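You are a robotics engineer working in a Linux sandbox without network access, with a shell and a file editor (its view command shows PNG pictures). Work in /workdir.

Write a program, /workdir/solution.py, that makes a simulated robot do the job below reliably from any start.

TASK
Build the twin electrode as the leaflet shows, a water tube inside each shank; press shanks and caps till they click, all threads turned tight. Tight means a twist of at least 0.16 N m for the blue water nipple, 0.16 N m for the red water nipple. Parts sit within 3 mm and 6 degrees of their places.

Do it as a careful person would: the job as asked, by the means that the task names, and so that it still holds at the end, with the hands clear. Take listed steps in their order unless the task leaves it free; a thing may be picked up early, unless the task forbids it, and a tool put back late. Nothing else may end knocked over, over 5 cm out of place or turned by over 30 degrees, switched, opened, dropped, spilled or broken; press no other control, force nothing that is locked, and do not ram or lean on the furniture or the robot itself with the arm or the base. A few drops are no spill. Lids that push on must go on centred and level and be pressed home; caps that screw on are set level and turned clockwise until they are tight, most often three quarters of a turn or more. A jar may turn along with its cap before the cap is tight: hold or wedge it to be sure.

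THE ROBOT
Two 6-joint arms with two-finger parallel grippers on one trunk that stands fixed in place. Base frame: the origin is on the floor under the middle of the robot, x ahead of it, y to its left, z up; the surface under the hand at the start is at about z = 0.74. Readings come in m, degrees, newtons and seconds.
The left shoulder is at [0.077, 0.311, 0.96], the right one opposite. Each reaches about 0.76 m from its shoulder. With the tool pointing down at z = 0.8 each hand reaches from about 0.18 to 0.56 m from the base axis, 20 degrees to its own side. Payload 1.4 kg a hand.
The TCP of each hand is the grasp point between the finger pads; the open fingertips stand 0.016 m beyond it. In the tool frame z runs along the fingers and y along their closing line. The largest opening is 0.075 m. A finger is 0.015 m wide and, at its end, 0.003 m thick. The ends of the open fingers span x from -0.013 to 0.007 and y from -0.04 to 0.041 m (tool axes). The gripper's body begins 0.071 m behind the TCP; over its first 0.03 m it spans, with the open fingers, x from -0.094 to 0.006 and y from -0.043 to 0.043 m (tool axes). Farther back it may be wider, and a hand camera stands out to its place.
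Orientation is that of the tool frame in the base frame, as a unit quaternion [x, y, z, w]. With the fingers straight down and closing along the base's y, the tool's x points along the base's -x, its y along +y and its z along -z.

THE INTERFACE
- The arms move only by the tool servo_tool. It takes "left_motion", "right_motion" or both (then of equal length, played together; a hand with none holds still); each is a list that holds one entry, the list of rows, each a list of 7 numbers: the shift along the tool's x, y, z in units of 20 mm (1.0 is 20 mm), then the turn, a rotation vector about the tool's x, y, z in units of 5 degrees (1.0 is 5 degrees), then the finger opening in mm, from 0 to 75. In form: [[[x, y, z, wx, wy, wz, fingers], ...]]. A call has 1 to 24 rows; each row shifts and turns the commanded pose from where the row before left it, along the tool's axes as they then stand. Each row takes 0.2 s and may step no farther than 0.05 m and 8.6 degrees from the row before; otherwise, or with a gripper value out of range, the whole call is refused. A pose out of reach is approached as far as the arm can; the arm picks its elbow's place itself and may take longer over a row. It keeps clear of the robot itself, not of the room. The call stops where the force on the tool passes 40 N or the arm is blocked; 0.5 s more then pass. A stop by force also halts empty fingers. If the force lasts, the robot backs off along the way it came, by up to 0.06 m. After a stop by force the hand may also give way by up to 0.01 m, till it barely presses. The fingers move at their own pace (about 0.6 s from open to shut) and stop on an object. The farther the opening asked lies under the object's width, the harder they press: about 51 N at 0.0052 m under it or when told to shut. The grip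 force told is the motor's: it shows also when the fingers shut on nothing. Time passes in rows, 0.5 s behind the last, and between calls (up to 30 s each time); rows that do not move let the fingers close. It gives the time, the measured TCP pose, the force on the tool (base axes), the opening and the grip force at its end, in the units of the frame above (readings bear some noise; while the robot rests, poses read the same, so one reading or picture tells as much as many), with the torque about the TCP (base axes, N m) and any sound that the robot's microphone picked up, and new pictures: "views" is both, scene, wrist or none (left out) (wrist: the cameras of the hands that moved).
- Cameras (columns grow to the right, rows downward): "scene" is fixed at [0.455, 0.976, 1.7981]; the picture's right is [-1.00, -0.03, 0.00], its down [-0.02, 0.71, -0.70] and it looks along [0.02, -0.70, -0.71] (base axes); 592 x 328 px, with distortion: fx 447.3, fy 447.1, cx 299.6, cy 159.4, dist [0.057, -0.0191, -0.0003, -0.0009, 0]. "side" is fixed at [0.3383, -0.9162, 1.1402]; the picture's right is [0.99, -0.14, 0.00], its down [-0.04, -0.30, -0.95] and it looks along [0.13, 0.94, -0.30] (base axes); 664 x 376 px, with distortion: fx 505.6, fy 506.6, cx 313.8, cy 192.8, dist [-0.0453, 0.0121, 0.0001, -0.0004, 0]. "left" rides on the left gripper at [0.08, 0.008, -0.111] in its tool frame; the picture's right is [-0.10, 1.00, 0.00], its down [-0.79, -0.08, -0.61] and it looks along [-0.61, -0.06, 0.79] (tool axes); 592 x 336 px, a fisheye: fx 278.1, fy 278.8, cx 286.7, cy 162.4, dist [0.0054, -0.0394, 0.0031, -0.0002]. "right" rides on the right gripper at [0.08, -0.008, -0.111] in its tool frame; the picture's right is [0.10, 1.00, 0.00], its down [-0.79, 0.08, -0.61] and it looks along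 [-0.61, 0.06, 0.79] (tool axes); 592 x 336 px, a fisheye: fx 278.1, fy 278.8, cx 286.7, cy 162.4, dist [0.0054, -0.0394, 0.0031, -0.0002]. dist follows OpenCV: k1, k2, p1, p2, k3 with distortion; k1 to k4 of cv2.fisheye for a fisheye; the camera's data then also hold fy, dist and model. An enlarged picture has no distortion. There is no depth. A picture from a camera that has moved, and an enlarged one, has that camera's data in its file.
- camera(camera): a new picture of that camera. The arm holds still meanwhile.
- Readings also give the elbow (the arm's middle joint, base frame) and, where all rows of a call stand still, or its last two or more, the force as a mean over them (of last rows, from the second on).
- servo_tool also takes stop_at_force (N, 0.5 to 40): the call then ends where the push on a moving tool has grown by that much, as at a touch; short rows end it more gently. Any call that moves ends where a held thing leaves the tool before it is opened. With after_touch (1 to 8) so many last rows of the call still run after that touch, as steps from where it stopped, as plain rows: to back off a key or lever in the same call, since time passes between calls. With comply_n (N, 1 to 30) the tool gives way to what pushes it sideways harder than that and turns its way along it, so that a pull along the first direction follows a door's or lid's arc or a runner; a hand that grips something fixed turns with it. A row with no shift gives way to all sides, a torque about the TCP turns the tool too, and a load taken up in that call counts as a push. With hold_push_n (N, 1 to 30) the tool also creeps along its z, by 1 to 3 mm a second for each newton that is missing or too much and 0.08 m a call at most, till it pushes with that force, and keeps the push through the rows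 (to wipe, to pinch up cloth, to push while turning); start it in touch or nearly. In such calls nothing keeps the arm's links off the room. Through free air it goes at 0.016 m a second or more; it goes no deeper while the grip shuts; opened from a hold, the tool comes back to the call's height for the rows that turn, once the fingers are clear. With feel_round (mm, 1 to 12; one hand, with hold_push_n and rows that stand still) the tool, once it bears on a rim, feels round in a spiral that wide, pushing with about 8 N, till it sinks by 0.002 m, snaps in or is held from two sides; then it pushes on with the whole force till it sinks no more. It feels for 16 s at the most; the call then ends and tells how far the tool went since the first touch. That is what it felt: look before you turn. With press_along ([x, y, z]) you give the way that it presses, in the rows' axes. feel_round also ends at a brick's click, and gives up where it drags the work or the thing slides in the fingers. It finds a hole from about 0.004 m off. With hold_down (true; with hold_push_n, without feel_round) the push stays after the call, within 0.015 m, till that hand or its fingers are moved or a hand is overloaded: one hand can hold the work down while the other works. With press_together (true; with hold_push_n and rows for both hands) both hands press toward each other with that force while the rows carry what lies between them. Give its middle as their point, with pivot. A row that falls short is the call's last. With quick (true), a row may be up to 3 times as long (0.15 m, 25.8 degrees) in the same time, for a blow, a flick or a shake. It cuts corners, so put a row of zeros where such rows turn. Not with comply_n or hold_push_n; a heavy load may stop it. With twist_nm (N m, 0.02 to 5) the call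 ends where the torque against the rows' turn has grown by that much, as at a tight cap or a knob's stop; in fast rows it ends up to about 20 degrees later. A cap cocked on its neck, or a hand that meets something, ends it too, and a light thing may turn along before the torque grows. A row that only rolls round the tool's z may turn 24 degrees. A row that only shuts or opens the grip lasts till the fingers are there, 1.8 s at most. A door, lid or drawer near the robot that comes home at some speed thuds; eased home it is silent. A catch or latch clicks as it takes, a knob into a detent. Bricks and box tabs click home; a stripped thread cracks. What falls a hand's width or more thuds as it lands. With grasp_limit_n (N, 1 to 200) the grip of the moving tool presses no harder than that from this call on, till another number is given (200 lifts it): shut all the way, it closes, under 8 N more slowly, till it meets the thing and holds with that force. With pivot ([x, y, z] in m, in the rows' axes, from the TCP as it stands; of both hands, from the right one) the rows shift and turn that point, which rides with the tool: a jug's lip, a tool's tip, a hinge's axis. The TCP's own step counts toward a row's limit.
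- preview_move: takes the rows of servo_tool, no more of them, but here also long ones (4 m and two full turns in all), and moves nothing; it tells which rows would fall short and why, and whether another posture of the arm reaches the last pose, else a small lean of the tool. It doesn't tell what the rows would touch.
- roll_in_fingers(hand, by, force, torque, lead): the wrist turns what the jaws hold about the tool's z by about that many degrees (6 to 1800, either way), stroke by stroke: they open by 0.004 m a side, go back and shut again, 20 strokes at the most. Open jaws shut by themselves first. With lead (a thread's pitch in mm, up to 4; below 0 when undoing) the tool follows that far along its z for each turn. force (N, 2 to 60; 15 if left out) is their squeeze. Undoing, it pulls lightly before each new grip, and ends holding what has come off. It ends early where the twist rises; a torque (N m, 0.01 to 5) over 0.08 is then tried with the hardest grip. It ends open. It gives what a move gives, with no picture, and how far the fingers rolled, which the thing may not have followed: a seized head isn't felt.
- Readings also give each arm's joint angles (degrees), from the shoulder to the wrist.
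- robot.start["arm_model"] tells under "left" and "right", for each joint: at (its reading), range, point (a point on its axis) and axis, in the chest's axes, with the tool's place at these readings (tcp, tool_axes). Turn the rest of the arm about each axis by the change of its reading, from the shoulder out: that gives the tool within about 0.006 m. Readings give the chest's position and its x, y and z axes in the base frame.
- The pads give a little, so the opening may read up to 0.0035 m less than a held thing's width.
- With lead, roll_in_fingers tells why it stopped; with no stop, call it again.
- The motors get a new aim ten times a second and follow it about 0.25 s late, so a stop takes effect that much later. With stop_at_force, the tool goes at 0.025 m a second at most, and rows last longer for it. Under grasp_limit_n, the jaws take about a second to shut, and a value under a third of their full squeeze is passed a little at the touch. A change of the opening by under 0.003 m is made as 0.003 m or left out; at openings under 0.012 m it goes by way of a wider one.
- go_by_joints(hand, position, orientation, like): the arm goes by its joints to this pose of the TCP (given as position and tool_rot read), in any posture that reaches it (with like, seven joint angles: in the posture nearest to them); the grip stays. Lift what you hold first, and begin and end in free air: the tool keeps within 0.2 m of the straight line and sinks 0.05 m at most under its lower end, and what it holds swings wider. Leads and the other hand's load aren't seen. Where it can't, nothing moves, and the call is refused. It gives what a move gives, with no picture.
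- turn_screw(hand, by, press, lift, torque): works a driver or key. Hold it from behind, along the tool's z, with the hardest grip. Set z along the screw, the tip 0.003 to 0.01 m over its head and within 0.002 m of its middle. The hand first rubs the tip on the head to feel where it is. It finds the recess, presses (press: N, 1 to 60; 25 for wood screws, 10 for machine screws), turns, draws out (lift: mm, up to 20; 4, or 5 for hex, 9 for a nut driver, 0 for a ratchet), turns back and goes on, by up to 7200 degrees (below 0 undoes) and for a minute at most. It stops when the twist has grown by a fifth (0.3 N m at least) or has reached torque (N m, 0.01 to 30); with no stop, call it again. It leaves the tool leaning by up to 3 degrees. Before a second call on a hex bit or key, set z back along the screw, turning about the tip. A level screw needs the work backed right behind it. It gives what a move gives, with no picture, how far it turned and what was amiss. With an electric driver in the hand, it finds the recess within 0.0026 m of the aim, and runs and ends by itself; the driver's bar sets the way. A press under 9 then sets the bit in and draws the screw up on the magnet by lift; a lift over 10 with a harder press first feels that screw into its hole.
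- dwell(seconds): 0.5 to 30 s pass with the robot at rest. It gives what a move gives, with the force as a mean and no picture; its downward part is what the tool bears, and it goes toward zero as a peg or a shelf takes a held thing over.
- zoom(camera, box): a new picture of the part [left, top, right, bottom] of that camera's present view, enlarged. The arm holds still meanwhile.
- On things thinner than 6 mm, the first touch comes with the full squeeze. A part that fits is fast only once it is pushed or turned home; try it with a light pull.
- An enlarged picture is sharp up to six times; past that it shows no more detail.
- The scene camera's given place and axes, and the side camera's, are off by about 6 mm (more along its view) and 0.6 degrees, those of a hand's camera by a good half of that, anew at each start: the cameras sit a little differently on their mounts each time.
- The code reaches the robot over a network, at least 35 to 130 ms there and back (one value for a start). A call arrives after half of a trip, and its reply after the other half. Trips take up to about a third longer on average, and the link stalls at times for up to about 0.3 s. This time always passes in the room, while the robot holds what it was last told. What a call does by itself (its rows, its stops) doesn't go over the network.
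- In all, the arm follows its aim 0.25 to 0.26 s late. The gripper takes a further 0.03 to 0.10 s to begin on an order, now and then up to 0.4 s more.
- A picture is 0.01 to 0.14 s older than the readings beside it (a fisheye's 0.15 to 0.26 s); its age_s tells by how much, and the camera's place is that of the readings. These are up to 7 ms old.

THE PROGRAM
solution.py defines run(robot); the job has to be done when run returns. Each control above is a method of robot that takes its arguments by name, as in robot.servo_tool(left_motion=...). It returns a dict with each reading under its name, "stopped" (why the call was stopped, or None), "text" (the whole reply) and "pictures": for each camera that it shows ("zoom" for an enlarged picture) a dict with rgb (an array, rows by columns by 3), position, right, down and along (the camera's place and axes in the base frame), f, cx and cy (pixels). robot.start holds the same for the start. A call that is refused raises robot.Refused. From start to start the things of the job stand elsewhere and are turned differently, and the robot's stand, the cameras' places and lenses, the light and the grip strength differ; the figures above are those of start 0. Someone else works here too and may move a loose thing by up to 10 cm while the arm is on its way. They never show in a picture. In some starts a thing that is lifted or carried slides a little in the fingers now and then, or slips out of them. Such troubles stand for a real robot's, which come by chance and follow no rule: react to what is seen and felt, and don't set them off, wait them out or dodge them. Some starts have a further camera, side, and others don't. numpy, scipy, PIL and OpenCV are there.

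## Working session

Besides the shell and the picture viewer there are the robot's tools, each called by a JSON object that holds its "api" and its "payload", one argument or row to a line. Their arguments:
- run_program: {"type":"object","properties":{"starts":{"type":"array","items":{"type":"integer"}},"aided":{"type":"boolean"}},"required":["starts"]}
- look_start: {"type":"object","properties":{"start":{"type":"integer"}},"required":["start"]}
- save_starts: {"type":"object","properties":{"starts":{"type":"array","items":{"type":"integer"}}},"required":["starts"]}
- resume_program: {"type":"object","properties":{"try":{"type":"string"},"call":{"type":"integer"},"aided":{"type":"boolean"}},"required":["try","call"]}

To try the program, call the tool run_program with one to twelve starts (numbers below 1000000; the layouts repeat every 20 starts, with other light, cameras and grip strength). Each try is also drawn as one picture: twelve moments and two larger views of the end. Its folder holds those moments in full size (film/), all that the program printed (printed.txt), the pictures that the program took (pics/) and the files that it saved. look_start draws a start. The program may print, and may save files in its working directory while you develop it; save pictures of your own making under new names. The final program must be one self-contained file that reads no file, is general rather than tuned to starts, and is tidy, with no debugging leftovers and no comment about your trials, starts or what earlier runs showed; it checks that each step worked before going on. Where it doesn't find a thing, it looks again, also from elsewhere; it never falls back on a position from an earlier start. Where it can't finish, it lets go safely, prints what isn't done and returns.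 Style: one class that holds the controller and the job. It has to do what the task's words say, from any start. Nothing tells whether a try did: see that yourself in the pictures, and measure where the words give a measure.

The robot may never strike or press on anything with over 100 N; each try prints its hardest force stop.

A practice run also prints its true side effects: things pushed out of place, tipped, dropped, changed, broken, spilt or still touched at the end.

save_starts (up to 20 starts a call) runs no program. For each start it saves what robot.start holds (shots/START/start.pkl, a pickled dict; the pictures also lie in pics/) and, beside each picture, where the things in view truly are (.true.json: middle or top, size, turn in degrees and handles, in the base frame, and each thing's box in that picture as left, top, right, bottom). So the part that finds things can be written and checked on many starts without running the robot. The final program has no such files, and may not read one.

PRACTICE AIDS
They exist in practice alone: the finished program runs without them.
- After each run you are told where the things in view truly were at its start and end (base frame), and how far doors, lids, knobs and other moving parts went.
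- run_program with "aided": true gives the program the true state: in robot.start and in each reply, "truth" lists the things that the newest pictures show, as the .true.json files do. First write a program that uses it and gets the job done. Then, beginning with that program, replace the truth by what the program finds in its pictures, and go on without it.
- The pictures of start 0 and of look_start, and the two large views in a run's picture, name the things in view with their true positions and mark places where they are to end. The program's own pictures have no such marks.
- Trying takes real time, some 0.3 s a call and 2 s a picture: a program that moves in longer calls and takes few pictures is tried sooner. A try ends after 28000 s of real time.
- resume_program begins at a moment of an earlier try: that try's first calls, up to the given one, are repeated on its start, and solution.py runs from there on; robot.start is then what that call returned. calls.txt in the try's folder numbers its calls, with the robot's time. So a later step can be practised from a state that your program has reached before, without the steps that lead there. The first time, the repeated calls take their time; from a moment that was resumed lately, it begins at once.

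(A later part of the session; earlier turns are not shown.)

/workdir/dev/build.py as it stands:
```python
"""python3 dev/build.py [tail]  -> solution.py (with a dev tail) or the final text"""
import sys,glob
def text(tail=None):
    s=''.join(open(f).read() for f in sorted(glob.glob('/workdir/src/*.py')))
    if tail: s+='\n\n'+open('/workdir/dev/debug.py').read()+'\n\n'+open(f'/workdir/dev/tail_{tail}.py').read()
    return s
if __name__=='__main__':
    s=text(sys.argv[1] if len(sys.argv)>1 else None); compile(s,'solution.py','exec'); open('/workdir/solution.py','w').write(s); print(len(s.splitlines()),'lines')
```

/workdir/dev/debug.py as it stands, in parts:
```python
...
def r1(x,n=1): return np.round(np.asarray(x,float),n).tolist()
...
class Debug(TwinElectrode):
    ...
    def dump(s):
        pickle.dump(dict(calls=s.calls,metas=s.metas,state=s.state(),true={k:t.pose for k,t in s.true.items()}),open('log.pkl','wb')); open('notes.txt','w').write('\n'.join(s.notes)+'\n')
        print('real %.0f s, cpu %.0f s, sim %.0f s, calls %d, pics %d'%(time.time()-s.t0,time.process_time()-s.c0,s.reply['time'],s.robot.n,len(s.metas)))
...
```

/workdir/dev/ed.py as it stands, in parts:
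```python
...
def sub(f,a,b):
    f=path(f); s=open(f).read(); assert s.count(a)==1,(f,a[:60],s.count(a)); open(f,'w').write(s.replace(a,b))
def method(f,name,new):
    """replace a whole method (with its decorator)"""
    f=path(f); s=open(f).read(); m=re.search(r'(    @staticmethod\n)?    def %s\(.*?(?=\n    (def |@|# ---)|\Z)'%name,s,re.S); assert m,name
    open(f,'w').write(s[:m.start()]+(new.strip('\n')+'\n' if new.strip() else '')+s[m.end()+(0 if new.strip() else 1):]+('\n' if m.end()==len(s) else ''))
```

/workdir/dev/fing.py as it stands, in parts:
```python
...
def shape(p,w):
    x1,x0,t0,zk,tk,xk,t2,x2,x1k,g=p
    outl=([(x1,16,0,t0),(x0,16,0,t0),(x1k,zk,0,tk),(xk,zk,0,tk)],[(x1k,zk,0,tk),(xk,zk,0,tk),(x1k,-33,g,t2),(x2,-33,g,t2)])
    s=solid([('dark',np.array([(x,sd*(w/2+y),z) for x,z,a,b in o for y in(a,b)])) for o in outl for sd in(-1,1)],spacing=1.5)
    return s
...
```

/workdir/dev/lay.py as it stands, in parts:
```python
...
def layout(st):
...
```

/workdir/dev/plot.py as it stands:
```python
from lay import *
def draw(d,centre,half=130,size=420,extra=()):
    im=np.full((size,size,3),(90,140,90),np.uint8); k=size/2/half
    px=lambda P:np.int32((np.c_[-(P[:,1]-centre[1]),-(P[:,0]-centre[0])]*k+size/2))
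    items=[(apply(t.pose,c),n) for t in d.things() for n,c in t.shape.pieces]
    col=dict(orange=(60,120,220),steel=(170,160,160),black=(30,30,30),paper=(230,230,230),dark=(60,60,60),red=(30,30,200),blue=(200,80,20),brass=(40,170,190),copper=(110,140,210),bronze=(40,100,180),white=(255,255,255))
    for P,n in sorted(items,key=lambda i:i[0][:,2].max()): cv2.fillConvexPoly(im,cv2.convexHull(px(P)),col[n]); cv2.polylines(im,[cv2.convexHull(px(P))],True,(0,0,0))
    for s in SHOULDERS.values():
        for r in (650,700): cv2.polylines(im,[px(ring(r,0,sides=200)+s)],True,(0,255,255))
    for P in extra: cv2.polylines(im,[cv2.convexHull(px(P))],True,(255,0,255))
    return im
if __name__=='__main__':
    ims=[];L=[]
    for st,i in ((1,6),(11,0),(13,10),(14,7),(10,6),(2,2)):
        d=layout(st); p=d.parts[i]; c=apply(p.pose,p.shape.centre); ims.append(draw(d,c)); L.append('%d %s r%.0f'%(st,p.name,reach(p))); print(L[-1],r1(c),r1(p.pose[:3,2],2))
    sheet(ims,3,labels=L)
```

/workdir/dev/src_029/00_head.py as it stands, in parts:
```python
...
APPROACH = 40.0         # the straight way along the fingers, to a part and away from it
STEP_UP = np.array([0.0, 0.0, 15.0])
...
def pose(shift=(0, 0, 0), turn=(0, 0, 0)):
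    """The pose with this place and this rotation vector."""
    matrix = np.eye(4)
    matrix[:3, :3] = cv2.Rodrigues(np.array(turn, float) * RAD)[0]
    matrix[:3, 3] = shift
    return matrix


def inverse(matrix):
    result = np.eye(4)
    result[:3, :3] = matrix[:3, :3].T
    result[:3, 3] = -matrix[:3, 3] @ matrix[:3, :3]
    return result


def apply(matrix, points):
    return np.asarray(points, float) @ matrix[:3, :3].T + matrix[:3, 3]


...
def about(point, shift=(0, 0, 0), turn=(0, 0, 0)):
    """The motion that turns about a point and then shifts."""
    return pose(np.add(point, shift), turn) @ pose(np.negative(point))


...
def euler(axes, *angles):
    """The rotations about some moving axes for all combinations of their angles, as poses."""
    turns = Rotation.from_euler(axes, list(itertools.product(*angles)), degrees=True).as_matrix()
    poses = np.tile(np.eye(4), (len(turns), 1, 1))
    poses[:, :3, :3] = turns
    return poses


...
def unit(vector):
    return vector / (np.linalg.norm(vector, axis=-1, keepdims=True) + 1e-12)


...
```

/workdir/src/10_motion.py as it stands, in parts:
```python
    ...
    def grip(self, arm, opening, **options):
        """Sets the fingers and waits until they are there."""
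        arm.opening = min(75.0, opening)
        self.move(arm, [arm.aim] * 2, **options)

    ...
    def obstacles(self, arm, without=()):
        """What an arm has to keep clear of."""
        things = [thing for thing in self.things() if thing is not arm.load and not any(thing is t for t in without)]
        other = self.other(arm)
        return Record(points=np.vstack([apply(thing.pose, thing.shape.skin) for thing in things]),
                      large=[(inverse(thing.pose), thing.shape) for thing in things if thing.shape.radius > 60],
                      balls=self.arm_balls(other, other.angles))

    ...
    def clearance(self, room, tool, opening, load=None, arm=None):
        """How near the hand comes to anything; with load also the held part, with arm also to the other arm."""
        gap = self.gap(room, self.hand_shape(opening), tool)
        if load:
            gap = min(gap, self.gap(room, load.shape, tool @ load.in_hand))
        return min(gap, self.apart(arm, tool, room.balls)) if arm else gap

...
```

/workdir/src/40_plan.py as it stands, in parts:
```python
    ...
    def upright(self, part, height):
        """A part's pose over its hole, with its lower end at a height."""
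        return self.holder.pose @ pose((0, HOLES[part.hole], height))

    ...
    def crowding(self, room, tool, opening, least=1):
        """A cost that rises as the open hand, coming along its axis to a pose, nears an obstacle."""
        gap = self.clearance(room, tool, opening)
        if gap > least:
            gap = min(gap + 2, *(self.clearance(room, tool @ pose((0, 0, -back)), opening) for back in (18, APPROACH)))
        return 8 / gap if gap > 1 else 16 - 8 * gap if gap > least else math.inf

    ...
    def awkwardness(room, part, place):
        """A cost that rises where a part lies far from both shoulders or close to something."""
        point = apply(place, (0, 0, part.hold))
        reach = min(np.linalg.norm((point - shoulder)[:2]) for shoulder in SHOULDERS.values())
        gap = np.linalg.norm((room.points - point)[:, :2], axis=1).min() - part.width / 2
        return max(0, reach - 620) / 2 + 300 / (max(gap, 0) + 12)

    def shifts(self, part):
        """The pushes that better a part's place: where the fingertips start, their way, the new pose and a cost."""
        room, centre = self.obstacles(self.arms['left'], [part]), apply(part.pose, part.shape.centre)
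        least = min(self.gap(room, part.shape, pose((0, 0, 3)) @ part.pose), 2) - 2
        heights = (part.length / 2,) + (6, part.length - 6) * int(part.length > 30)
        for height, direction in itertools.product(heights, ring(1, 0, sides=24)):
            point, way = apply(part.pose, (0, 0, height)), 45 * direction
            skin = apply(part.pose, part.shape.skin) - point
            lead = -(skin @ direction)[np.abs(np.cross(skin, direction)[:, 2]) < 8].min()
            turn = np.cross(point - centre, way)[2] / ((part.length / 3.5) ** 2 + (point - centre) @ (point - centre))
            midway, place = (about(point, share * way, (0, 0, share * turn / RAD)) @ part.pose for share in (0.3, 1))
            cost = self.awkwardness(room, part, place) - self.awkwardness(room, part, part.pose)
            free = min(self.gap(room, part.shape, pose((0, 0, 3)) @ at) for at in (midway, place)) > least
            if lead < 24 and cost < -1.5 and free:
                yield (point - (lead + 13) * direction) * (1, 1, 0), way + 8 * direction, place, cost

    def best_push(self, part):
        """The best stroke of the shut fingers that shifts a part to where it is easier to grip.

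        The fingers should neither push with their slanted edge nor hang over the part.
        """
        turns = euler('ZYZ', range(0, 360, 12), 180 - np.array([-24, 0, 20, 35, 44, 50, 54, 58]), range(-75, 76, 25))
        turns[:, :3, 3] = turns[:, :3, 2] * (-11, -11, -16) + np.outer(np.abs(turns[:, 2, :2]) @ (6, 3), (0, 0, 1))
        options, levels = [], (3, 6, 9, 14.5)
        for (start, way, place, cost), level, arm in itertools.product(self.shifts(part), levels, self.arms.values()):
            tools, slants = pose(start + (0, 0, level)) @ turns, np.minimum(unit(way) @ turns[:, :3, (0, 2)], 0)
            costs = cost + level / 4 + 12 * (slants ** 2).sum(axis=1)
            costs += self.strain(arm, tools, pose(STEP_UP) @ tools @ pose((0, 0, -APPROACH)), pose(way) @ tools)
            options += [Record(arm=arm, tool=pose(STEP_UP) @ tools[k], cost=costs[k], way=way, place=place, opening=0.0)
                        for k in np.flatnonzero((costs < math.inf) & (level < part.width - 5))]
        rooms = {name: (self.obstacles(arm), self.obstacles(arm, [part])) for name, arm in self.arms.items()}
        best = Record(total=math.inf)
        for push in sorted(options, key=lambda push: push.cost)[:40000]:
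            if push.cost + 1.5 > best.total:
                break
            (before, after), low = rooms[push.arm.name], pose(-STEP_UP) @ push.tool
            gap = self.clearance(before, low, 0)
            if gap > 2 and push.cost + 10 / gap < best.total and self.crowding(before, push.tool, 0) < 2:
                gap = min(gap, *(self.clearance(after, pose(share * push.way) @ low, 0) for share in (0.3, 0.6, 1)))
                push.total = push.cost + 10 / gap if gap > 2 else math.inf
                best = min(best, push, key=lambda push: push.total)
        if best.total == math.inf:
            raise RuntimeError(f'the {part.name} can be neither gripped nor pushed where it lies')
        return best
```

```bash
cd /workdir; cat src/50_handle.py
```

```text
    # ------------------------------------------------------------------ taking and laying down

    def still_there(self, part, view):
        """Fits a loose part to a close view. If it fits badly, the hand may be higher or lower than it is read."""
        before, fits = part.pose, []
        for rise, cost in ((0.5, 0), (2.5, 0.12)):
            part.pose = before
            share = self.fit_resting(part, [view], 8, rise)[0]
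            fits.append((share - cost - 0.012 * np.linalg.norm(part.moved[:3]), part.pose))
            if share > 0.7:
                break
        merit, part.pose = max(fits, key=lambda fit: fit[0])
        return merit > 0.37

    def approach(self, part, hold):
        """Brings the fingers to a loose part, after a last look at it. Returns the tool pose to which they went."""
        arm, before = hold.arm, part.pose
        arm.opening = hold.opening
        part.tried.append(hold.tool)
        self.travel(arm, hold.tool @ pose((0, 0, -APPROACH)))
        self.grip(arm, hold.opening)
        view = self.look(arm.name, apply(part.pose, part.shape.centre), part.shape.radius + 22)
        in_view = self.shown(view, apply(part.pose, part.shape.skin)).mean() > 0.6
        if in_view and not self.still_there(part, view):
            raise RuntimeError(f'the {part.name} is not where it was seen')
        point = (0, 0, apply(inverse(before), hold.tool[:3, 3])[2])
        tool = pose(apply(part.pose, point) - apply(before, point)) @ hold.tool
        self.close_in(arm, tool)
        return tool

    def shove(self, part, push):
        """Sets the shut fingers down beside a part and shifts it along the table."""
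        arm, tool = push.arm, self.approach(part, push)
        self.forget(part)
        part.pose = push.place
        self.note_find(part, part.pose, 0.3)
        back = push.way - 8 * unit(push.way)
        for shift in (-STEP_UP, push.way - STEP_UP, back - STEP_UP, back):
            self.glide(arm, pose(shift) @ tool, 3)
        self.glide(arm, arm.pose @ pose((0, 0, -APPROACH)), 8)

    def drag(self, arm, part):
        """Slides a part that is gripped too weakly for lifting along the table, to where it is easier to grip."""
        room, tool = self.obstacles(arm, [part]), pose((0, 0, 2)) @ arm.pose

        def cost(way):
            gap = min(self.clearance(room, pose(share * way + (0, 0, 8)) @ tool, part.width + 14, part)
                      for share in (0.3, 0.6, 1))
            place, end = pose(way) @ part.pose, pose(way) @ tool
            return 100 * (gap < 5) + self.awkwardness(room, part, place) + self.strain(arm, end)

        self.glide(arm, pose(min(turned((0, 0), (0, 35), (0, 70), sides=24), key=cost)) @ tool, 3)
        self.note_find(part, part.pose, 0.3)
        self.let_go(arm, 14)

    def take(self, part, hold):
        """Grips a loose part and lifts it clear. If the grip does not serve to set it in, it is put elsewhere."""
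        arm = hold.arm
        self.approach(part, hold)
        self.close_on(arm, part, 30)
        self.forget(part)
        if arm.width < 0.65 * part.width or part.length > 60 and arm.width > part.width + 9:
            return self.drag(arm, part)
        lift = 15 if part.tilts else 26
        part.state, part.tilts, part.fallen, part.tried = 'held', part.tilts + part.fallen, (), []
        self.glide(arm, pose((0, 0, lift)) @ arm.pose, 5)
        if not (hold.direct and self.gripping_well(arm, part)):
            self.lay_down(arm, part)

    def close_in(self, arm, tool):
        """Takes the open fingers the last of the way, along their axis."""
        self.settle_free(arm, tool @ pose((0, 0, -14)))
        self.glide(arm, tool, 4)
        if np.linalg.norm((tool - arm.pose)[:3, 3]) > 2.5:
            self.settle(arm, tool, 2, 2)

    def close_on(self, arm, part, force):
        """Shuts the fingers on a part, which may shift as they do, and reckons how it then lies in the hand."""
        arm.opening = 0
        if self.send(arm, [arm.aim] * 2, grasp_limit_n=force):
            self.grip(arm, 0)
        if not self.gripping(arm, part):
            raise RuntimeError(f'the fingers missed the {part.name}')
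        part.in_hand, arm.load = self.squared(arm.pose, part), part

    @staticmethod
    def gripping(arm, part):
        return arm.opening == 0 and arm.width > part.width * 0.45

    def gripping_well(self, arm, part):
        """Whether the fingers have shut on the place that is meant for them."""
        return self.gripping(arm, part) and -4.5 < arm.width - part.width < 2.5

    def let_go(self, arm, play=10):
        """Opens the fingers a little and draws them back."""
        part, arm.load = arm.load, None
        self.grip(arm, max(arm.width, part.width if part else 0) + play)
        self.glide(arm, arm.pose @ pose((0, 0, -APPROACH)), 8)

    def lay_down(self, arm, part):
        """Puts the held part on the table, at a place from which it can well be taken again."""
        tool = self.better_place(arm, part, part.in_hand, {})
        if tool is None:
            raise RuntimeError(f'there is no place to lay down the {part.name}')
        self.travel(arm, pose((0, 0, 20)) @ tool)
        self.settle(arm, pose((0, 0, 6)) @ tool, 1.5, 2)
        self.glide(arm, pose((0, 0, -2)) @ tool, 2)
        part.state, part.moves = 'loose', part.moves + 1
        self.note_find(part, part.pose, 0.3)
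        self.let_go(arm, 14)

    # ------------------------------------------------------------------ setting in

    def plumb(self, part, height=None):
        """A part's pose set upright over its hole, at a height or at its present one, and with its present turn."""
        place = self.upright(part, part.pose[2, 3] if height is None else height)[:3, 3]
        return pose(place, (0, 0, bearing(part.pose[:3, 0])))

    def base_of(self, part):
        """The mounted part that a part goes onto, or None if it goes into the holder."""
        kind = {'dust cap': 'nipple', 'shank': 'tube', 'sleeve': 'shank', 'cap': 'shank'}.get(part.kind)
        return next((other for other in self.parts if other.kind == kind and other.hole == part.hole), None)

    def watch(self, arm, watcher):
        """Posts the other hand where it sees an arm's work. Returns the cameras that are to watch."""
        other, cameras = self.other(arm), [arm.name]
        if watcher.tool is not None:
            other.opening = 75.0
            self.travel(other, watcher.tool)
            self.grip(other, 75)
            cameras.append(other.name)
        return cameras + [name for name in self.cameras if name not in HANDS and watcher.cost > 10]

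    def fixtures(self, part):
        """The things that stand fast while a part is worked on."""
        return [self.holder] + [other for other in self.parts
                                if other.state == 'home' and other.kind != 'tube' and other is not part]

    def views_of(self, part, cameras, steer=True):
        """Pictures of a part over its hole. The holder in them shows where the cameras and their hands truly are.

        With steer, the hands go by that from now on.
        """
        above, spot = max(0, part.pose[2, 3] - HOLDER_TOP), part.pose[:3, 3]
        middle = apply(part.pose, (0, 0, part.length / 4)) - (0, 0, 0.3 * above)
        views = [self.look(name, middle, 62 + 0.25 * above) for name in cameras]
        for view in views:
            share = self.best_fit([self.loosen(view, 2.5, 0.7)], [view], self.fixtures(part), 7)[0]
            if share > 0.5 and view.camera in HANDS:
                shift = apply(view.pose @ inverse(view.guess), spot) - spot
                self.arms[view.camera].bias += shift * steer
                for hand in [each.hands[HANDS.index(view.camera)] for each in views]:
                    hand.pose = pose(shift) @ hand.pose
        self.read(self.reply)
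        return views

    def measure(self, part, views, reach, play=1.5):
        """Fits a part, what it goes onto and the holder to views from several sides. Returns how well the part fits.

        play is how far the part may be to the side of where it is thought to be.
        """
        views, base = [Record(**vars(view)) for view in views], self.base_of(part)
        tubes = [base] if base and base.kind == 'tube' else []
        loose = [self.loosen(part, (play, play, 2), (2.5 * play, 2.5 * play, part.spin)), *views]
        loose += [self.loosen(tube, 0.5, (1, 1, 0.01)) for tube in tubes]
        telling = [len(self.edges(view, part)[0]) >= 8 for view in views]
        shares = self.best_fit(loose, views, [part, *tubes, *self.fixtures(part)], reach)
        return np.sort(shares[telling])[-2:].mean() if any(telling) else 0.0

    def search_fingers(self, arm, part, views):
        """Looks for a part at all places to which it may have slid or turned between the fingers."""
        options = []
        for x, z, turn in itertools.product(range(-12, 13, 6), range(-12, 13, 6), range(-30, 31, 15)):
            part.pose = arm.pose @ about((0, 0, part.depth), (x, 0, z), (0, turn, 0)) @ part.in_hand
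            shares = self.refine([self.loosen(part, 2.5, (6, 6, part.spin))], views, [part], (14, 8, 4, 2))[:, 0]
            options.append(((shares - 0.3) @ [len(self.edges(view, part)[0]) ** 0.5 for view in views], part.pose))
        part.pose = max(options, key=lambda option: option[0])[1]

    def search_lean(self, arm, part, views):
        """Tries how far a stubby part may have swung between the fingers. Only a view from their side shows that."""
        start, centre, across = part.pose, apply(part.pose, part.shape.centre), arm.pose[:3, 1]
        weights = 0.3 + np.abs([unit(view.pose[:3, 3] - centre) @ across for view in views])
        best, found = 0.8, start
        for lean in range(-32, 33, 8) if weights.max() > 0.8 else ():
            part.pose = about(centre, turn=across * lean) @ start
            shares = self.refine([self.loosen(part, 2, (4, 4, part.spin))], views, [part], (10, 6, 4, 3, 2, 1.5))[:, 0]
            merit = np.average(shares, weights=weights) - np.linalg.norm(turn_of(part.pose @ inverse(start))) / 300
            best, found = (merit, part.pose) if merit > best else (best, found)
        part.pose = about(centre, turn=np.cross(across, found[:3, 2]) * (found[:3, 2] @ across) / RAD) @ found

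    def measure_held(self, arm, part, cameras, reach):
        """Learns how a part truly lies in the hand."""
        if not self.gripping(arm, part):
            raise RuntimeError(f'the {part.name} slipped out')
        views = self.views_of(part, cameras)
        fits = [(self.measure(part, views, reach), part.pose)]
        if fits[0][0] < 0.62:
            self.search_fingers(arm, part, views)
            fits.append((self.measure(part, views, 2) - 0.05, part.pose))
        share, part.pose = max(fits, key=lambda fit: fit[0])
        if share > 0.48:
            if 'cap' in part.kind:
                self.search_lean(arm, part, views)
            part.in_hand = inverse(arm.pose) @ part.pose
        part.pose = arm.pose @ part.in_hand
        if share <= 0.48:
            raise RuntimeError(f'the {part.name} is not made out in the hand')

    def standing_height(self, part, cameras, height):
        """How far a part, expected at a height, stands above its seat; infinity if it is not seen in its place."""
        part.pose = self.plumb(part, height)
        share = self.measure(part, self.views_of(part, cameras, False), 6, 0.3 if len(cameras) == 1 else 1.0)
        if share > 0.48 and part.seat - 2.5 < part.pose[2, 3] < part.rest + 5:
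            return part.pose[2, 3] - part.seat
        part.pose = self.plumb(part, height)
        return math.inf

    def off_centre(self, part, gate):
        """How far a part's axis misses, at a height, the middle of what it has to pass there."""
        base = self.base_of(part)
        middle = apply(base.pose, (0, 0, base.length)) if gate > HOLDER_TOP else self.upright(part, gate)[:3, 3]
        foot, axis = part.pose[:3, 3], part.pose[:3, 2]
        return (foot + axis * (gate - foot[2]) / axis[2] - middle) * (1, 1, 0)

    def bring_over(self, arm, part):
        """Holds a part over its place and measures it there. Returns its turn and the cameras that watch."""
        for _ in range(3):
            setting = self.setting(arm, part, part.in_hand, True)
            if setting.cost == math.inf:
                break
            hover = self.upright(part, self.hover(part)) @ pose(turn=(0, 0, setting.turn)) @ inverse(part.in_hand)
            self.travel(arm, hover)
            self.settle(arm, hover, 2, 3)
            cameras, planned = self.watch(arm, setting.watcher), part.in_hand
            self.measure_held(arm, part, cameras, 8)
            slid, gripped = inverse(planned) @ part.in_hand, (0, 0, part.hold)
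            if np.linalg.norm(apply(slid, gripped) - gripped) < 6 and slid[2, 2] > math.cos(6 * RAD):
                return setting.turn, cameras
        raise RuntimeError(f'the {part.name} can not be set in as it is held')

    def set_in(self, arm, part):
        """Lowers the held part into its place, watched by both hands' cameras. Returns the cameras that watch."""
        def tool_for(height, gate):
            offset = part.pose[:3, 3] - self.off_centre(part, gate) - part.pose[:3, 2] * (part.pose[2, 3] - gate)
            return pose((*offset[:2], height), turn_of(self.holder.pose) + (0, 0, turn)) @ inverse(part.in_hand)

        def aim_at(gate):
            for _ in range(3):
                self.settle(arm, tool_for(gate + 3.5, gate), 0.7, 4)
                expected = part.pose[:3, 3]
                self.measure_held(arm, part, cameras, 2)
                if expected[2] > gate + 8.5:
                    raise RuntimeError(f'something holds up the {part.name}')
                if np.linalg.norm(part.pose[:3, 3] - expected) < 0.8:
                    return

        def enters(gate):
            inside = gate - min(2, 0.4 * (gate - part.rest))
            for attempt in range(5):
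                if attempt and np.linalg.norm(self.off_centre(part, gate)) > 1:
                    self.glide(arm, tool_for(gate + 3.5, gate))
                self.settle(arm, tool_for(max(gate - 4.5 - attempt / 2, part.rest - 1.5), gate), tries=1, blocked=True)
                if part.pose[2, 3] < inside - 0.2:
                    break
            self.measure_held(arm, part, cameras, 3)
            return part.pose[2, 3] < inside and np.linalg.norm(self.off_centre(part, gate)) < 3

        turn, cameras = self.bring_over(arm, part)
        for gate in part.gates:
            for _ in range(5):
                aim_at(gate)
                if enters(gate):
                    break
            else:
                raise RuntimeError(f'the {part.name} does not go in')
        self.settle(arm, tool_for(part.release - 1.5, part.gates[-1]), tries=2, blocked=True)
        return cameras

    def come_to(self, arm, part, tool, opening):
        """Brings the open fingers round a part that stands in its place, after a look at the holder."""
        arm.opening = opening
        self.travel(arm, tool @ pose((0, 0, -APPROACH)))
        self.grip(arm, opening)
        self.views_of(part, [arm.name])
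        self.close_in(arm, tool)

    def best_regrip(self, part):
        """The hold of a part that stands in its place with the fingers as upright as the reach allows."""
        place = self.plumb(part)
        holds = [hold for arm in self.arms.values() for hold in self.square_holds(arm, part, place)]
        for hold in holds:
            leans = [hold.tool @ pose(turn=(0, lean, 0)) for lean in (-5, 5)]
            hold.cost += ((hold.tilt - 10) / 12) ** 2 + self.strain(hold.arm, pose((0, 0, -30)) @ hold.tool, *leans) / 2
        return self.best_hold(part, place, holds)

    def regrip(self, part):
        """Takes a part that stands in its place, to press it. Returns the arm and the cameras that watch."""
        place, hold = self.plumb(part), self.best_regrip(part)
        if hold.total == math.inf:
            raise RuntimeError(f'the {part.name} can not be gripped in its place')
        arm = hold.arm
        self.come_to(arm, part, hold.tool, hold.opening)
        self.settle(arm, hold.tool, 0.7, 3)
        self.grip(arm, 0, grasp_limit_n=30)
        if not self.gripping_well(arm, part):
            raise RuntimeError(f'the fingers missed the {part.name}')
        part.in_hand, arm.load = inverse(arm.pose) @ place, part
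        return arm, self.watch(arm, self.watching(arm, part, [arm.pose @ pose((0, 0, -APPROACH))], [(arm.pose, place)]))

    def press(self, arm, part, force):
        """Sets the held part upright, pushes it straight down with a force and eases off."""
        tool = self.plumb(part) @ inverse(part.in_hand)
        self.settle(arm, tool, 0.8, 2, blocked=True)
        self.send(arm, [self.aim_for(arm, tool, push) for push in np.linspace(0, force, 16)])
        self.relax(arm)

    def seated(self, part):
        """Whether a part, as it was last measured, is on its seat and nothing has been heard to come loose.

        A part that has clicked and yields no further to repeated pressing is given more leeway.
        """
        leeway = 2.3 if part.presses > 3 and self.sound == 'snap' else 0.9 if part.presses else 1.4
        return self.sound != 'pop' and -2.3 < part.pose[2, 3] - part.seat < leeway

    def press_home(self, arm, part, cameras):
        """Presses the held part, harder each time, till it has clicked and sits on its seat."""
        self.grip(arm, 0, grasp_limit_n=200)
        self.measure_held(arm, part, cameras, 3)
        for _ in range(3):
            if part.pose[2, 3] > part.seat + 3:
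                self.sound = None
            self.press(arm, part, min(21 + 5 * part.presses, 30))
            part.presses += 1
            self.measure_held(arm, part, cameras, 5)
            if self.seated(part) and (self.sound or part.presses > 1):
                return
            if np.linalg.norm(self.off_centre(part, part.pose[2, 3] + 4)) > 4:
                break
        raise RuntimeError(f'the {part.name} does not go home')

    def stroke_for(self, part):
        """The arm and the longest run of tool poses with which a nipple can be turned clockwise."""
        best, headings = Record(merit=0), np.arange(180, -180, -7.5)
        for arm, tilt in itertools.product(self.arms.values(), (10, 18, 26, 34, 42, 50)):
            turns = euler('ZY', headings + self.outward(arm, part.pose[:3, 3]), [180 - tilt])
            height = HOLDER_TOP + 3 + 6 * math.cos(tilt * RAD) + 8.2 * math.sin(tilt * RAD)
            tools = pose(self.upright(part, height)[:3, 3]) @ turns @ pose((PAD, 0, -part.depth))
            room = self.obstacles(arm, [part])
            slacks = np.minimum(self.slack(arm, tools), self.slack(arm, tools @ pose((0, 0, -APPROACH))) + 3)
            free = [slack > 6 and self.clearance(room, pose((0, 0, 2)) @ tool, part.width + 10) > 4
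                    for slack, tool in zip(slacks, tools)]
            for usable, run in itertools.groupby(range(len(free)), free.__getitem__):
                run = list(run)[:22]
                if usable and len(run) * (70 - tilt) > best.merit:
                    best = Record(merit=len(run) * (70 - tilt), arm=arm, tools=tools[run])
        if not best.merit:
            raise RuntimeError(f'there is no room to turn the {part.name}')
        return best.arm, best.tools

    def stroke(self, arm, part, tools, force, push, pauses):
        """Turns a nipple through some tool poses and comes back open. Returns the most twist at a pause, in N m."""
        arm.trim = arm.trim / 2
        self.settle(arm, tools[0], 1.5, 2)
        self.grip(arm, 0, grasp_limit_n=force)
        if not self.gripping_well(arm, part):
            raise RuntimeError(f'the fingers missed the {part.name}')
        back, twists = [self.aim_for(arm, tool) for tool in tools[::-1]], []
        for run in np.array_split([self.aim_for(arm, tool, push) for tool in tools[1:-1]] + back[:1], pauses):
            stop = self.send(arm, [*run, run[-1]])
            twists.append(arm.moment[2])
            if stop:
                break
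        self.relax(arm)
        self.grip(arm, part.width + 10)
        reached = np.argmax([np.trace(inverse(aim) @ arm.aim) for aim in back])
        self.move(arm, self.between(arm.aim, back[reached], 10) + back[reached + 1:])
        return max(twists)

    def screw(self, part):
        """Turns a nipple down with a light grip, then on with a hard one until it twice withstands a firm twist."""
        arm, tools = self.stroke_for(part)
        self.rest(self.other(arm))
        self.come_to(arm, part, tools[0], part.width + 10)
        heights, twists = [], []
        while not heights or heights[-1] > (1.5 if twist > 0.14 else 0.3):
            if len(heights) * len(tools) > 450 or heights[-3:] == [math.inf] * 3:
                raise RuntimeError(f'the {part.name} does not go down')
            twist = self.stroke(arm, part, tools, 20, 3, 1)
            heights.append(self.standing_height(part, [arm.name], part.pose[2, 3]))
        while sum(twist > (0.27 if len(twists) < 8 else 0.2) for twist in twists[-3:]) < 2:
            if len(twists) > 14:
                raise RuntimeError(f'the {part.name} does not get tight')
            twists.append(self.stroke(arm, part, tools[:7], 30 + 4 * len(twists), 0, len(tools[1:7])))
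        self.let_go(arm)
        return [arm.name]
```

```bash
cd /workdir; cat src/60_job.py src/90_run.py; cat dev/t7.py dev/mc.py
```

```text
    # ------------------------------------------------------------------ the job

    def survey(self):
        """Learns where the arms, the cameras and all things truly are."""
        for arm in self.arms.values():
            self.rest(arm)
        self.find_holder()
        for arm in self.arms.values():
            self.calibrate_arm(arm)
        for name in self.cameras:
            if name not in HANDS:
                self.sight_holder(name, 45)
        self.find_leaflet(self.look('scene', self.holder.pose[:3, 3], 1000))
        if self.leaflet.pose is None:
            self.find_leaflet(self.near_view(apply(self.holder.pose, [(120, 0, 0)]), 260))
            for arm in self.arms.values():
                self.rest(arm)
        self.mark_unseen()
        for x, y in itertools.product((-160, 110), (-390, -130, 130, 390)):
            self.learn(self.look('scene', apply(self.holder.pose, (x, y, 0)), 150))
        self.seek(self.blocks + self.parts, 18)

    def stands(self, part):
        """Looks, from up to three sides, whether a part stands in its place."""
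        height, views = np.clip(part.pose[2, 3], part.seat, part.rest), []
        part.pose = self.plumb(part, height)
        points = apply(part.pose, ring(part.width / 2 + 5, part.hold, sides=8))
        for height in (height, part.rest, part.seat):
            arm = self.watch_by_hand(points, 60, views, part, (50, 62, 74))
            camera = arm.name if arm else 'scene'
            views.append(Record(pose=self.camera_pose(camera)))
            if self.standing_height(part, [camera], height) < math.inf:
                return True
        return False

    def advance(self, part):
        """Takes the next step with a part, which is loose, held, set in its place or home."""
        if part.state == 'loose':
            self.pick(part)
        elif part.state == 'held':
            self.place(next(arm for arm in self.arms.values() if arm.load is part), part)
        elif part.kind == 'nipple':
            self.confirm(part, self.screw(part))
        elif self.seated(part) and (part.rest == part.seat or self.sound == 'snap'):
            part.state, part.pose = 'home', self.plumb(part, part.seat)
        else:
            arm, cameras = self.regrip(part)
            self.fasten(arm, part, cameras)

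    def pick(self, part):
        """Takes a loose part, or pushes it if it can not be gripped where it lies."""
        self.locate(part)
        hold = self.plan(part)
        if hold.total < math.inf:
            self.take(part, hold)
        else:
            self.shove(part, self.best_push(part))

    def place(self, arm, part):
        """Sets in the held part. A cap that is held steeply enough is pressed home at once."""
        cameras = self.set_in(arm, part)
        part.state = 'set'
        if -arm.pose[2, 2] > {'dust cap': 0.5, 'cap': 0.8}.get(part.kind, 1):
            return self.fasten(arm, part, cameras)
        self.let_go(arm)
        if part.rest == part.seat:
            self.confirm(part, cameras)
        elif self.standing_height(part, cameras, part.rest) == math.inf:
            raise RuntimeError(f'the {part.name} does not stand in its place')

    def fasten(self, arm, part, cameras):
        """Presses the held part home, lets go of it and checks it."""
        self.press_home(arm, part, cameras)
        self.let_go(arm)
        self.confirm(part, cameras)

    def confirm(self, part, cameras):
        """Makes sure that a part, now let go, sits on its seat and that nothing has come loose."""
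        if self.standing_height(part, cameras, part.seat) == math.inf or not self.seated(part):
            raise RuntimeError(f'the {part.name} is not on its seat')
        part.state, part.pose = 'home', part.pose if part.kind == 'tube' else self.plumb(part, part.seat)

    def recover(self, part, again):
        """Frees the hands after a mishap and finds out what became of a part; again tells that it is not the first."""
        for arm in [arm for arm in self.arms.values() if arm.opening == 0]:
            self.relax(arm)
            if part.state == 'held' and arm.load and self.gripping(arm, part):
                if np.linalg.norm(self.off_centre(part, part.gates[0])) < 15:
                    self.glide(arm, pose((0, 0, max(0, self.hover(part) - part.pose[2, 3]))) @ arm.pose, 5)
                return self.lay_down(arm, part) if again else None
            self.let_go(arm)
        if part.state != 'loose':
            lost_at, part.state = part.pose[:3, 3], 'set'
            if not self.stands(part):
                part.state, part.pose = 'loose', None
                self.mark_unseen(lost_at * (1, 1, 0))
                self.seek([part], 20)

    def mount(self, part):
        """Brings a part home, and starts over from where things stand if something goes wrong."""
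        mishaps, clear, self.sound = [], True, None
        for _ in range(24):
            try:
                if not clear:
                    self.recover(part, mishaps[-2:] == ['held', 'held'])
                clear = True
                self.advance(part)
            except self.troubles as mishap:
                print(f'Trying again: {mishap}')
                mishaps.append(part.state)
                clear = False
            if part.state == 'home':
                return
            if len(mishaps) > 7:
                break
        raise RuntimeError(f'the {part.name} could not be mounted')

    def withdraw(self):
        """Lays down what a hand still holds and takes both hands clear."""
        for arm in self.arms.values():
            for step in ('lay down', 'open', 'rest'):
                try:
                    if step == 'lay down' and arm.load and arm.load.state == 'held' and self.gripping(arm, arm.load):
                        self.recover(arm.load, True)
                    elif step == 'open' and arm.opening == 0:
                        self.let_go(arm)
                    elif step == 'rest':
                        self.rest(arm)
                except self.troubles as mishap:
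                    print(f'While withdrawing: {mishap}')

    def build(self):
        """Does the whole job and tells what came of it."""
        try:
            self.survey()
            for part in self.parts:
                self.mount(part)
        except self.troubles as mishap:
            print(f'Stopped: {mishap}')
        self.withdraw()
        missing = [part.name for part in self.parts if part.state != 'home']
        print('Not done: ' + ', '.join(missing) if missing else 'The twin electrode is built.')


def run(robot):
    TwinElectrode(robot).build()
from plot import *
import multiprocessing as mp
def trial(a):
    st,i,early,seed=a; rng=np.random.default_rng(seed); d=layout(st); p=d.parts[i]; t0=time.time()
    if not early:
        for q in d.parts[:i]: q.pose=d.upright(q,q.seat); q.state='home'
    c=apply(p.pose,p.shape.centre); p.pose=about(c,(*rng.normal(0,2,2),0),(0,0,rng.normal(0,2)))@p.pose; out=''
    for k in range(6):
        h=d.plan(p)
        if h.total<math.inf: out+=' HOLD %s %.0f'%(h.arm.name,h.total); break
        try: u=d.best_push(p)
        except RuntimeError as e: out+=' DEAD'; break
        out+=' push %s %s %.0f;'%(u.arm.name[0],r1(u.way[:2],0),u.total)
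        c=apply(u.place,p.shape.centre); p.pose=about(c,np.r_[rng.normal(0,3,2),0]-u.way*rng.uniform(0,.4),(0,0,rng.normal(0,5)))@u.place
    return '%s %s %s %.0fs'%(a,out,r1(apply(p.pose,p.shape.centre)[:2],0),time.time()-t0)
if __name__=='__main__':
    for l in mp.Pool(2).imap(trial,[(1,6,e,s) for e in (1,0) for s in range(6)]+[(13,10,0,s) for s in range(6)]): print(l,flush=True)
"""random awkward places: python3 mc.py make N | run"""
from plot import *
import multiprocessing as mp, copy
CACHE={}
def setup(st,i):
    if st not in CACHE: CACHE[st]=layout(st); d=CACHE[st]; d.first=[p.pose for p in d.parts]
    d=CACHE[st]
    for k,(q,T) in enumerate(zip(d.parts,d.first)): q.pose,q.state=(d.upright(q,q.seat),'home') if k<i else (T,'loose')
    return d,d.parts[i]
def make(seed):
    rng=np.random.default_rng(seed); st=int(rng.integers(20)); i=int(rng.choice([0,1,2,3,6,7,8,9,10,11])); d,p=setup(st,i)
    if any(q.pose is None for q in d.parts): return None
    room=d.obstacles(d.arms['left'],[p])
    while True:
        c=apply(d.holder.pose,(rng.uniform(-230,240),rng.uniform(-420,420),0)); p.pose=d.resting_pose(p,c,rng.uniform(0,360),p.tilts[0])
        if reach(p)<718 and min(d.distance(p.shape,apply(inverse(p.pose),room.points)),*[d.distance(l,apply(b@p.pose,p.shape.skin)) for b,l in room.large])>2 and d.gap(room,p.shape,pose((0,0,3))@p.pose)>1: break
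    return seed,st,i,p.pose,d.plan(p).total
def trial(case):
    seed,st,i,T,_=case; rng=np.random.default_rng(seed); d,p=setup(st,i); p.pose=T; t0=time.time(); out=''; c0=apply(inverse(d.holder.pose)@T,p.shape.centre); r0=reach(p)
    room=d.obstacles(d.arms['left'],[p])
    for k in range(6):
        h=d.plan(p)
        if h.total<math.inf: out+=' HOLD %.0f'%h.total; break
        try: u=d.best_push(p)
        except RuntimeError as e: out+=' DEAD'; break
        out+=' %s%s:%.0f'%(u.arm.name[0],np.int32(u.way[:2]),u.total)
        c=apply(u.place,p.shape.centre)
        for _ in range(20):
            p.pose=about(c,np.r_[rng.normal(0,3,2),0]-u.way*rng.uniform(0,.35),(0,0,rng.normal(0,5)))@u.place
            if d.gap(room,p.shape,pose((0,0,3))@p.pose)>0: break
        else: p.pose=u.place
    else: out+=' LOOP'
    return '%d L%d %s at %s r%.0f:%s %.0fs'%(seed,st,p.kind,np.int32(c0[:2]),r0,out,time.time()-t0)
if __name__=='__main__':
    pool=mp.Pool(2)
    if sys.argv[1]=='make':
        R=[r for r in pool.map(make,range(int(sys.argv[2]))) if r]; bad=[r for r in R if r[4]==math.inf]; print(len(R),len(bad),sum(14<r[4]<math.inf for r in R)); pickle.dump(bad,open('mc.pkl','wb'))
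    else:
        C=pickle.load(open('mc.pkl','rb')); C=[c for c in C if str(c[0]) in sys.argv[2:] or not sys.argv[2:]]
        for l in pool.imap(trial,C): print(l,flush=True)
```

```bash
cd /workdir/dev; cat ed.py; cat > e.py <<'EOF'
from ed import *
method('40_plan','best_push','''    def best_push(self, part):
        """The best stroke of the shut fingers that shifts a part to where it is easier to grip.

        The fingers should neither push with their slanted edge nor hang over the part.
        """
        tilts = np.array([-24, 0, 12, 20, 27, 35, 44, 50, 54, 58])
        turns = euler('ZYZ', range(0, 360, 10), 180 - tilts, range(-90, 91, 15))
        turns[:, :3, 3] = turns[:, :3, 2] * (-11, -11, -16) + np.outer(np.abs(turns[:, 2, :2]) @ (6, 3), (0, 0, 1))
        pushes, costs, levels = [], [], [level for level in (3, 6, 9, 14.5) if level < part.width - 5]
        for (start, way, place, cost), level, arm in itertools.product(self.shifts(part), levels, self.arms.values()):
            tools, slants = pose(start + (0, 0, level)) @ turns, np.minimum(unit(way) @ turns[:, :3, (0, 2)], 0)
            strain = self.strain(arm, tools, pose(STEP_UP) @ tools @ pose((0, 0, -APPROACH)), pose(way) @ tools)
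            pushes.append(Record(arm=arm, start=start + (0, 0, level), way=way, place=place, opening=0.0))
            costs.extend(cost + level / 4 + 12 * (slants ** 2).sum(axis=1) + strain)
        rooms = {name: (self.obstacles(arm), self.obstacles(arm, [part])) for name, arm in self.arms.items()}
        best, least = None, math.inf
        for k in np.argsort(costs)[:120000]:
            if costs[k] + 1.5 >= least:
                break
            push = pushes[k // len(turns)]
            (before, after), low = rooms[push.arm.name], pose(push.start) @ turns[k % len(turns)]
            gap = self.clearance(before, low, 0)
            if gap > 0.5 and costs[k] + 10 / gap < least and self.crowding(before, pose(STEP_UP) @ low, 0) < 4:
                gap = min(gap, *(self.clearance(after, pose(share * push.way) @ low, 0) for share in (0.3, 0.6, 1)))
                if gap > 0.5 and costs[k] + 10 / gap < least:
                    best, least, push.tool = push, costs[k] + 10 / gap, pose(STEP_UP) @ low
        if best is None:
            raise RuntimeError(f'the {part.name} can be neither gripped nor pushed where it lies')
        best.total = least
        return best
''')
sub('40_plan','return max(0, reach - 620) / 2 + 300','return max(0, reach - 620) + 300')
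EOF
python3 e.py; cd ..; python3 dev/build.py run; cd dev; export OMP_NUM_THREADS=1; time python3 t7.py; time python3 mc.py run
```

```text
import re,os
def path(f): return '/workdir/'+f if os.path.exists('/workdir/'+f) else '/workdir/src/'+f+'.py'
def sub(f,a,b):
    f=path(f); s=open(f).read(); assert s.count(a)==1,(f,a[:60],s.count(a)); open(f,'w').write(s.replace(a,b))
def method(f,name,new):
    """replace a whole method (with its decorator)"""
    f=path(f); s=open(f).read(); m=re.search(r'(    @staticmethod\n)?    def %s\(.*?(?=\n    (def |@|# ---)|\Z)'%name,s,re.S); assert m,name
    open(f,'w').write(s[:m.start()]+(new.strip('\n')+'\n' if new.strip() else '')+s[m.end()+(0 if new.strip() else 1):]+('\n' if m.end()==len(s) else ''))
2258 lines
(1, 6, 1, 0)  push l [-0.0, -53.0] 2; HOLD right 11 [586.0, 36.0] 57s
(1, 6, 1, 1)  push l [-0.0, -53.0] 2; HOLD right 15 [582.0, 32.0] 54s
(1, 6, 1, 2)  push l [-0.0, -53.0] 3; DEAD [578.0, 38.0] 130s
(1, 6, 1, 3)  push l [-0.0, -53.0] 2; HOLD right 12 [588.0, 21.0] 43s
(1, 6, 1, 4)  push l [-0.0, -53.0] 3; HOLD left 13 [588.0, 21.0] 101s
(1, 6, 1, 5)  push l [-0.0, -53.0] 3; HOLD right 12 [585.0, 27.0] 57s
(1, 6, 0, 0)  push l [-0.0, -53.0] 4; HOLD right 11 [586.0, 36.0] 76s
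(1, 6, 0, 1)  push l [-0.0, -53.0] 4; HOLD right 15 [582.0, 32.0] 68s
(1, 6, 0, 2)  push l [-0.0, -53.0] 4; DEAD [578.0, 38.0] 160s
(1, 6, 0, 3)  push l [-0.0, -53.0] 4; HOLD right 12 [588.0, 21.0] 59s
(1, 6, 0, 4)  push l [-0.0, -53.0] 3; HOLD left 13 [588.0, 21.0] 117s
(1, 6, 0, 5)  push l [-0.0, -53.0] 4; HOLD right 12 [585.0, 27.0] 62s
(13, 10, 0, 0)  push l [-51.0, 14.0] -29; HOLD left 11 [704.0, 49.0] 0s
(13, 10, 0, 1)  push l [-51.0, 14.0] -29; HOLD left 8 [690.0, 58.0] 0s
(13, 10, 0, 2)  push l [-51.0, 14.0] -29; HOLD left 8 [693.0, 56.0] 0s
(13, 10, 0, 3)  push l [-53.0, 0.0] -22; HOLD left 9 [695.0, 38.0] 0s
(13, 10, 0, 4)  push l [-46.0, 26.0] -29; HOLD left 9 [697.0, 57.0] 0s
(13, 10, 0, 5)  push l [-46.0, 26.0] -30; HOLD left 10 [696.0, 63.0] 0s
5 L13 cap at [149  12] r651: r[-26 -45]:-31 HOLD 7 11s
105 L5 sleeve at [ 235 -338] r715: r[-37 -37]:-11 HOLD 6 1s
179 L19 cap at [211 387] r702: l[-51 -13]:-31 HOLD 5 0s
249 L14 cap at [232 366] r697: l[-53   0]:-35 HOLD 5 0s
255 L3 cap at [ 213 -241] r710: r[  0 -53]:6 r[-45 -26]:-25 HOLD 4 1s
321 L7 sleeve at [196 -13] r713: l[-37 -37]:-15 HOLD 9 1s
419 L15 cap at [137 -27] r663: r[-26  45]:-25 HOLD 9 18s
486 L7 cap at [ 236 -403] r703: r[-53   0]:-31 HOLD 8 0s
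584 L6 cap at [ 231 -358] r699: r[-53   0]:-32 HOLD 7 0s
616 L7 dust cap at [176 -33] r702: l[-37 -37]:-19 HOLD 8 1s
701 L1 cap at [218 245] r685: l[-53   0]:-38 HOLD 5 1s
real	8m21.933s
user	16m26.149s
sys	0m1.079s

real	0m25.570s
user	0m40.428s
sys	0m0.892s
```

```bash
cd /workdir/dev; cat plot.py; cat > t8.py <<'EOF'
from plot import *
st,i,seed=1,6,2
rng=np.random.default_rng(seed); d=layout(st); p=d.parts[i]
for q in d.parts[:i]: q.pose=d.upright(q,q.seat); q.state='home'
c=apply(p.pose,p.shape.centre); p.pose=about(c,(*rng.normal(0,2,2),0),(0,0,rng.normal(0,2)))@p.pose
u=d.best_push(p)
c=apply(u.place,p.shape.centre); p.pose=about(c,np.r_[rng.normal(0,3,2),0]-u.way*rng.uniform(0,.4),(0,0,rng.normal(0,5)))@u.place
pickle.dump(p.pose,open('t8.pkl','wb'))
H=inverse(d.holder.pose)
print(apply(H@p.pose,[(0,0,0),(0,0,98)]))
room=d.obstacles(d.arms['left'],[p]); print('gap',d.gap(room,p.shape,pose((0,0,3))@p.pose))
for s in d.shifts(p): print(r1(apply(H,s[0])),r1(s[1]),r1(s[3]))
EOF
export OMP_NUM_THREADS=1; time python3 t8.py
```

```text
from lay import *
def draw(d,centre,half=130,size=420,extra=()):
    im=np.full((size,size,3),(90,140,90),np.uint8); k=size/2/half
    px=lambda P:np.int32((np.c_[-(P[:,1]-centre[1]),-(P[:,0]-centre[0])]*k+size/2))
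    items=[(apply(t.pose,c),n) for t in d.things() for n,c in t.shape.pieces]
    col=dict(orange=(60,120,220),steel=(170,160,160),black=(30,30,30),paper=(230,230,230),dark=(60,60,60),red=(30,30,200),blue=(200,80,20),brass=(40,170,190),copper=(110,140,210),bronze=(40,100,180),white=(255,255,255))
    for P,n in sorted(items,key=lambda i:i[0][:,2].max()): cv2.fillConvexPoly(im,cv2.convexHull(px(P)),col[n]); cv2.polylines(im,[cv2.convexHull(px(P))],True,(0,0,0))
    for s in SHOULDERS.values():
        for r in (650,700): cv2.polylines(im,[px(ring(r,0,sides=200)+s)],True,(0,255,255))
    for P in extra: cv2.polylines(im,[cv2.convexHull(px(P))],True,(255,0,255))
    return im
if __name__=='__main__':
    ims=[];L=[]
    for st,i in ((1,6),(11,0),(13,10),(14,7),(10,6),(2,2)):
        d=layout(st); p=d.parts[i]; c=apply(p.pose,p.shape.centre); ims.append(draw(d,c)); L.append('%d %s r%.0f'%(st,p.name,reach(p))); print(L[-1],r1(c),r1(p.pose[:3,2],2))
    sheet(ims,3,labels=L)
[[  56.1 -110.9   13.7]
 [  49.5  -13.2   10.3]]
gap -3.8269064291910677
[29.3, -62.1, 0.0] [53.0, 0.0, 0.0] -14.2
[29.3, -68.4, 0.0] [51.2, 13.7, 0.0] -18.6
[29.2, -75.7, 0.0] [45.9, 26.5, 0.0] -18.9
[28.3, -37.6, 0.0] [37.5, -37.5, 0.0] -4.7
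[28.6, -55.6, 0.0] [51.2, -13.7, 0.0] -6.8
[26.9, -88.3, 0.0] [45.9, -26.5, 0.0] -13.7
[27.5, -97.4, 0.0] [51.2, -13.7, 0.0] -14.5
[27.4, -19.2, 0.0] [53.0, 0.0, 0.0] -12.3
[26.6, -25.4, 0.0] [51.2, 13.7, 0.0] -11.6
[26.7, -32.6, 0.0] [45.9, 26.5, 0.0] -10.2
[26.5, -42.5, 0.0] [37.5, 37.5, 0.0] -7.7
[44.7, 0.0, 0.0] [13.7, -51.2, 0.0] -5.2
[39.5, -1.3, 0.0] [26.5, -45.9, 0.0] -8.1
[35.1, -4.4, 0.0] [37.5, -37.5, 0.0] -10.1
[31.9, -8.8, 0.0] [45.9, -26.5, 0.0] -11.5
[30.6, -14.0, 0.0] [51.2, -13.7, 0.0] -12.2
real	0m34.372s
user	0m34.229s
sys	0m0.148s
```

```bash
cd /workdir/dev; cat > e.py <<'EOF'
from ed import *
sub('40_plan','''            cost = self.awkwardness(room, part, place) - self.awkwardness(room, part, part.pose)
''','''            now, then, later = (self.awkwardness(room, part, at) for at in (part.pose, place, pose(1.5 * way) @ place))
            cost = min(then, (then + later) / 2) - now
''')
EOF
python3 e.py; cd ..; python3 dev/build.py run; cd dev; export OMP_NUM_THREADS=1; sed -i 's/for e in (1,0) for s in range(6)\]/for e in (0,) for s in range(10)]/' t7.py; time python3 t7.py; time python3 mc.py run
```

```text
2259 lines
(1, 6, 0, 0)  push l [-0.0, -53.0] 2; HOLD right 11 [586.0, 36.0] 71s
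(1, 6, 0, 1)  push l [14.0, -51.0] 2; HOLD left 23 [583.0, 32.0] 68s
(1, 6, 0, 2)  push l [-0.0, -53.0] 2; push l [-0.0, -53.0] 1; HOLD left 10 [582.0, 8.0] 150s
(1, 6, 0, 3)  push l [-0.0, -53.0] 3; HOLD right 12 [588.0, 21.0] 56s
(1, 6, 0, 4)  push l [-0.0, -53.0] 1; HOLD left 13 [588.0, 21.0] 115s
(1, 6, 0, 5)  push l [-0.0, -53.0] 1; HOLD right 12 [585.0, 27.0] 59s
(1, 6, 0, 6)  HOLD left 19 [585.0, 67.0] 6s
(1, 6, 0, 7)  push l [14.0, -51.0] 2; push r [14.0, 51.0] -3; HOLD left 19 [588.0, 69.0] 158s
(1, 6, 0, 8)  push l [-0.0, -53.0] 1; push r [37.0, 37.0] -9; HOLD left 10 [586.0, 40.0] 93s
(1, 6, 0, 9)  push r [14.0, 51.0] -1; push l [-0.0, -53.0] 3; HOLD right 15 [590.0, 56.0] 184s
(13, 10, 0, 0)  push l [-51.0, 14.0] -55; HOLD left 11 [704.0, 49.0] 0s
(13, 10, 0, 1)  push l [-51.0, 14.0] -55; HOLD left 8 [690.0, 58.0] 0s
(13, 10, 0, 2)  push l [-51.0, 14.0] -55; HOLD left 8 [693.0, 56.0] 0s
(13, 10, 0, 3)  push l [-53.0, 0.0] -52; HOLD left 9 [695.0, 38.0] 0s
(13, 10, 0, 4)  push l [-46.0, 26.0] -54; HOLD left 9 [697.0, 57.0] 0s
(13, 10, 0, 5)  push l [-46.0, 26.0] -55; HOLD left 10 [696.0, 63.0] 0s
5 L13 cap at [149  12] r651: r[-26 -45]:-32 HOLD 7 12s
105 L5 sleeve at [ 235 -338] r715: r[-37 -37]:-27 HOLD 6 1s
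179 L19 cap at [211 387] r702: l[-53   0]:-50 HOLD 5 0s
249 L14 cap at [232 366] r697: l[-53   0]:-55 HOLD 5 1s
255 L3 cap at [ 213 -241] r710: r[  0 -53]:-3 r[-37 -37]:-48 HOLD 4 1s
321 L7 sleeve at [196 -13] r713: l[-37 -37]:-44 HOLD 9 1s
Still running in the background as job /tmp/bash_jobs.1000/1667c4ba44f9 (pid 12241).
real	9m16.273s
user	16m3.586s
sys	0m1.102s
```

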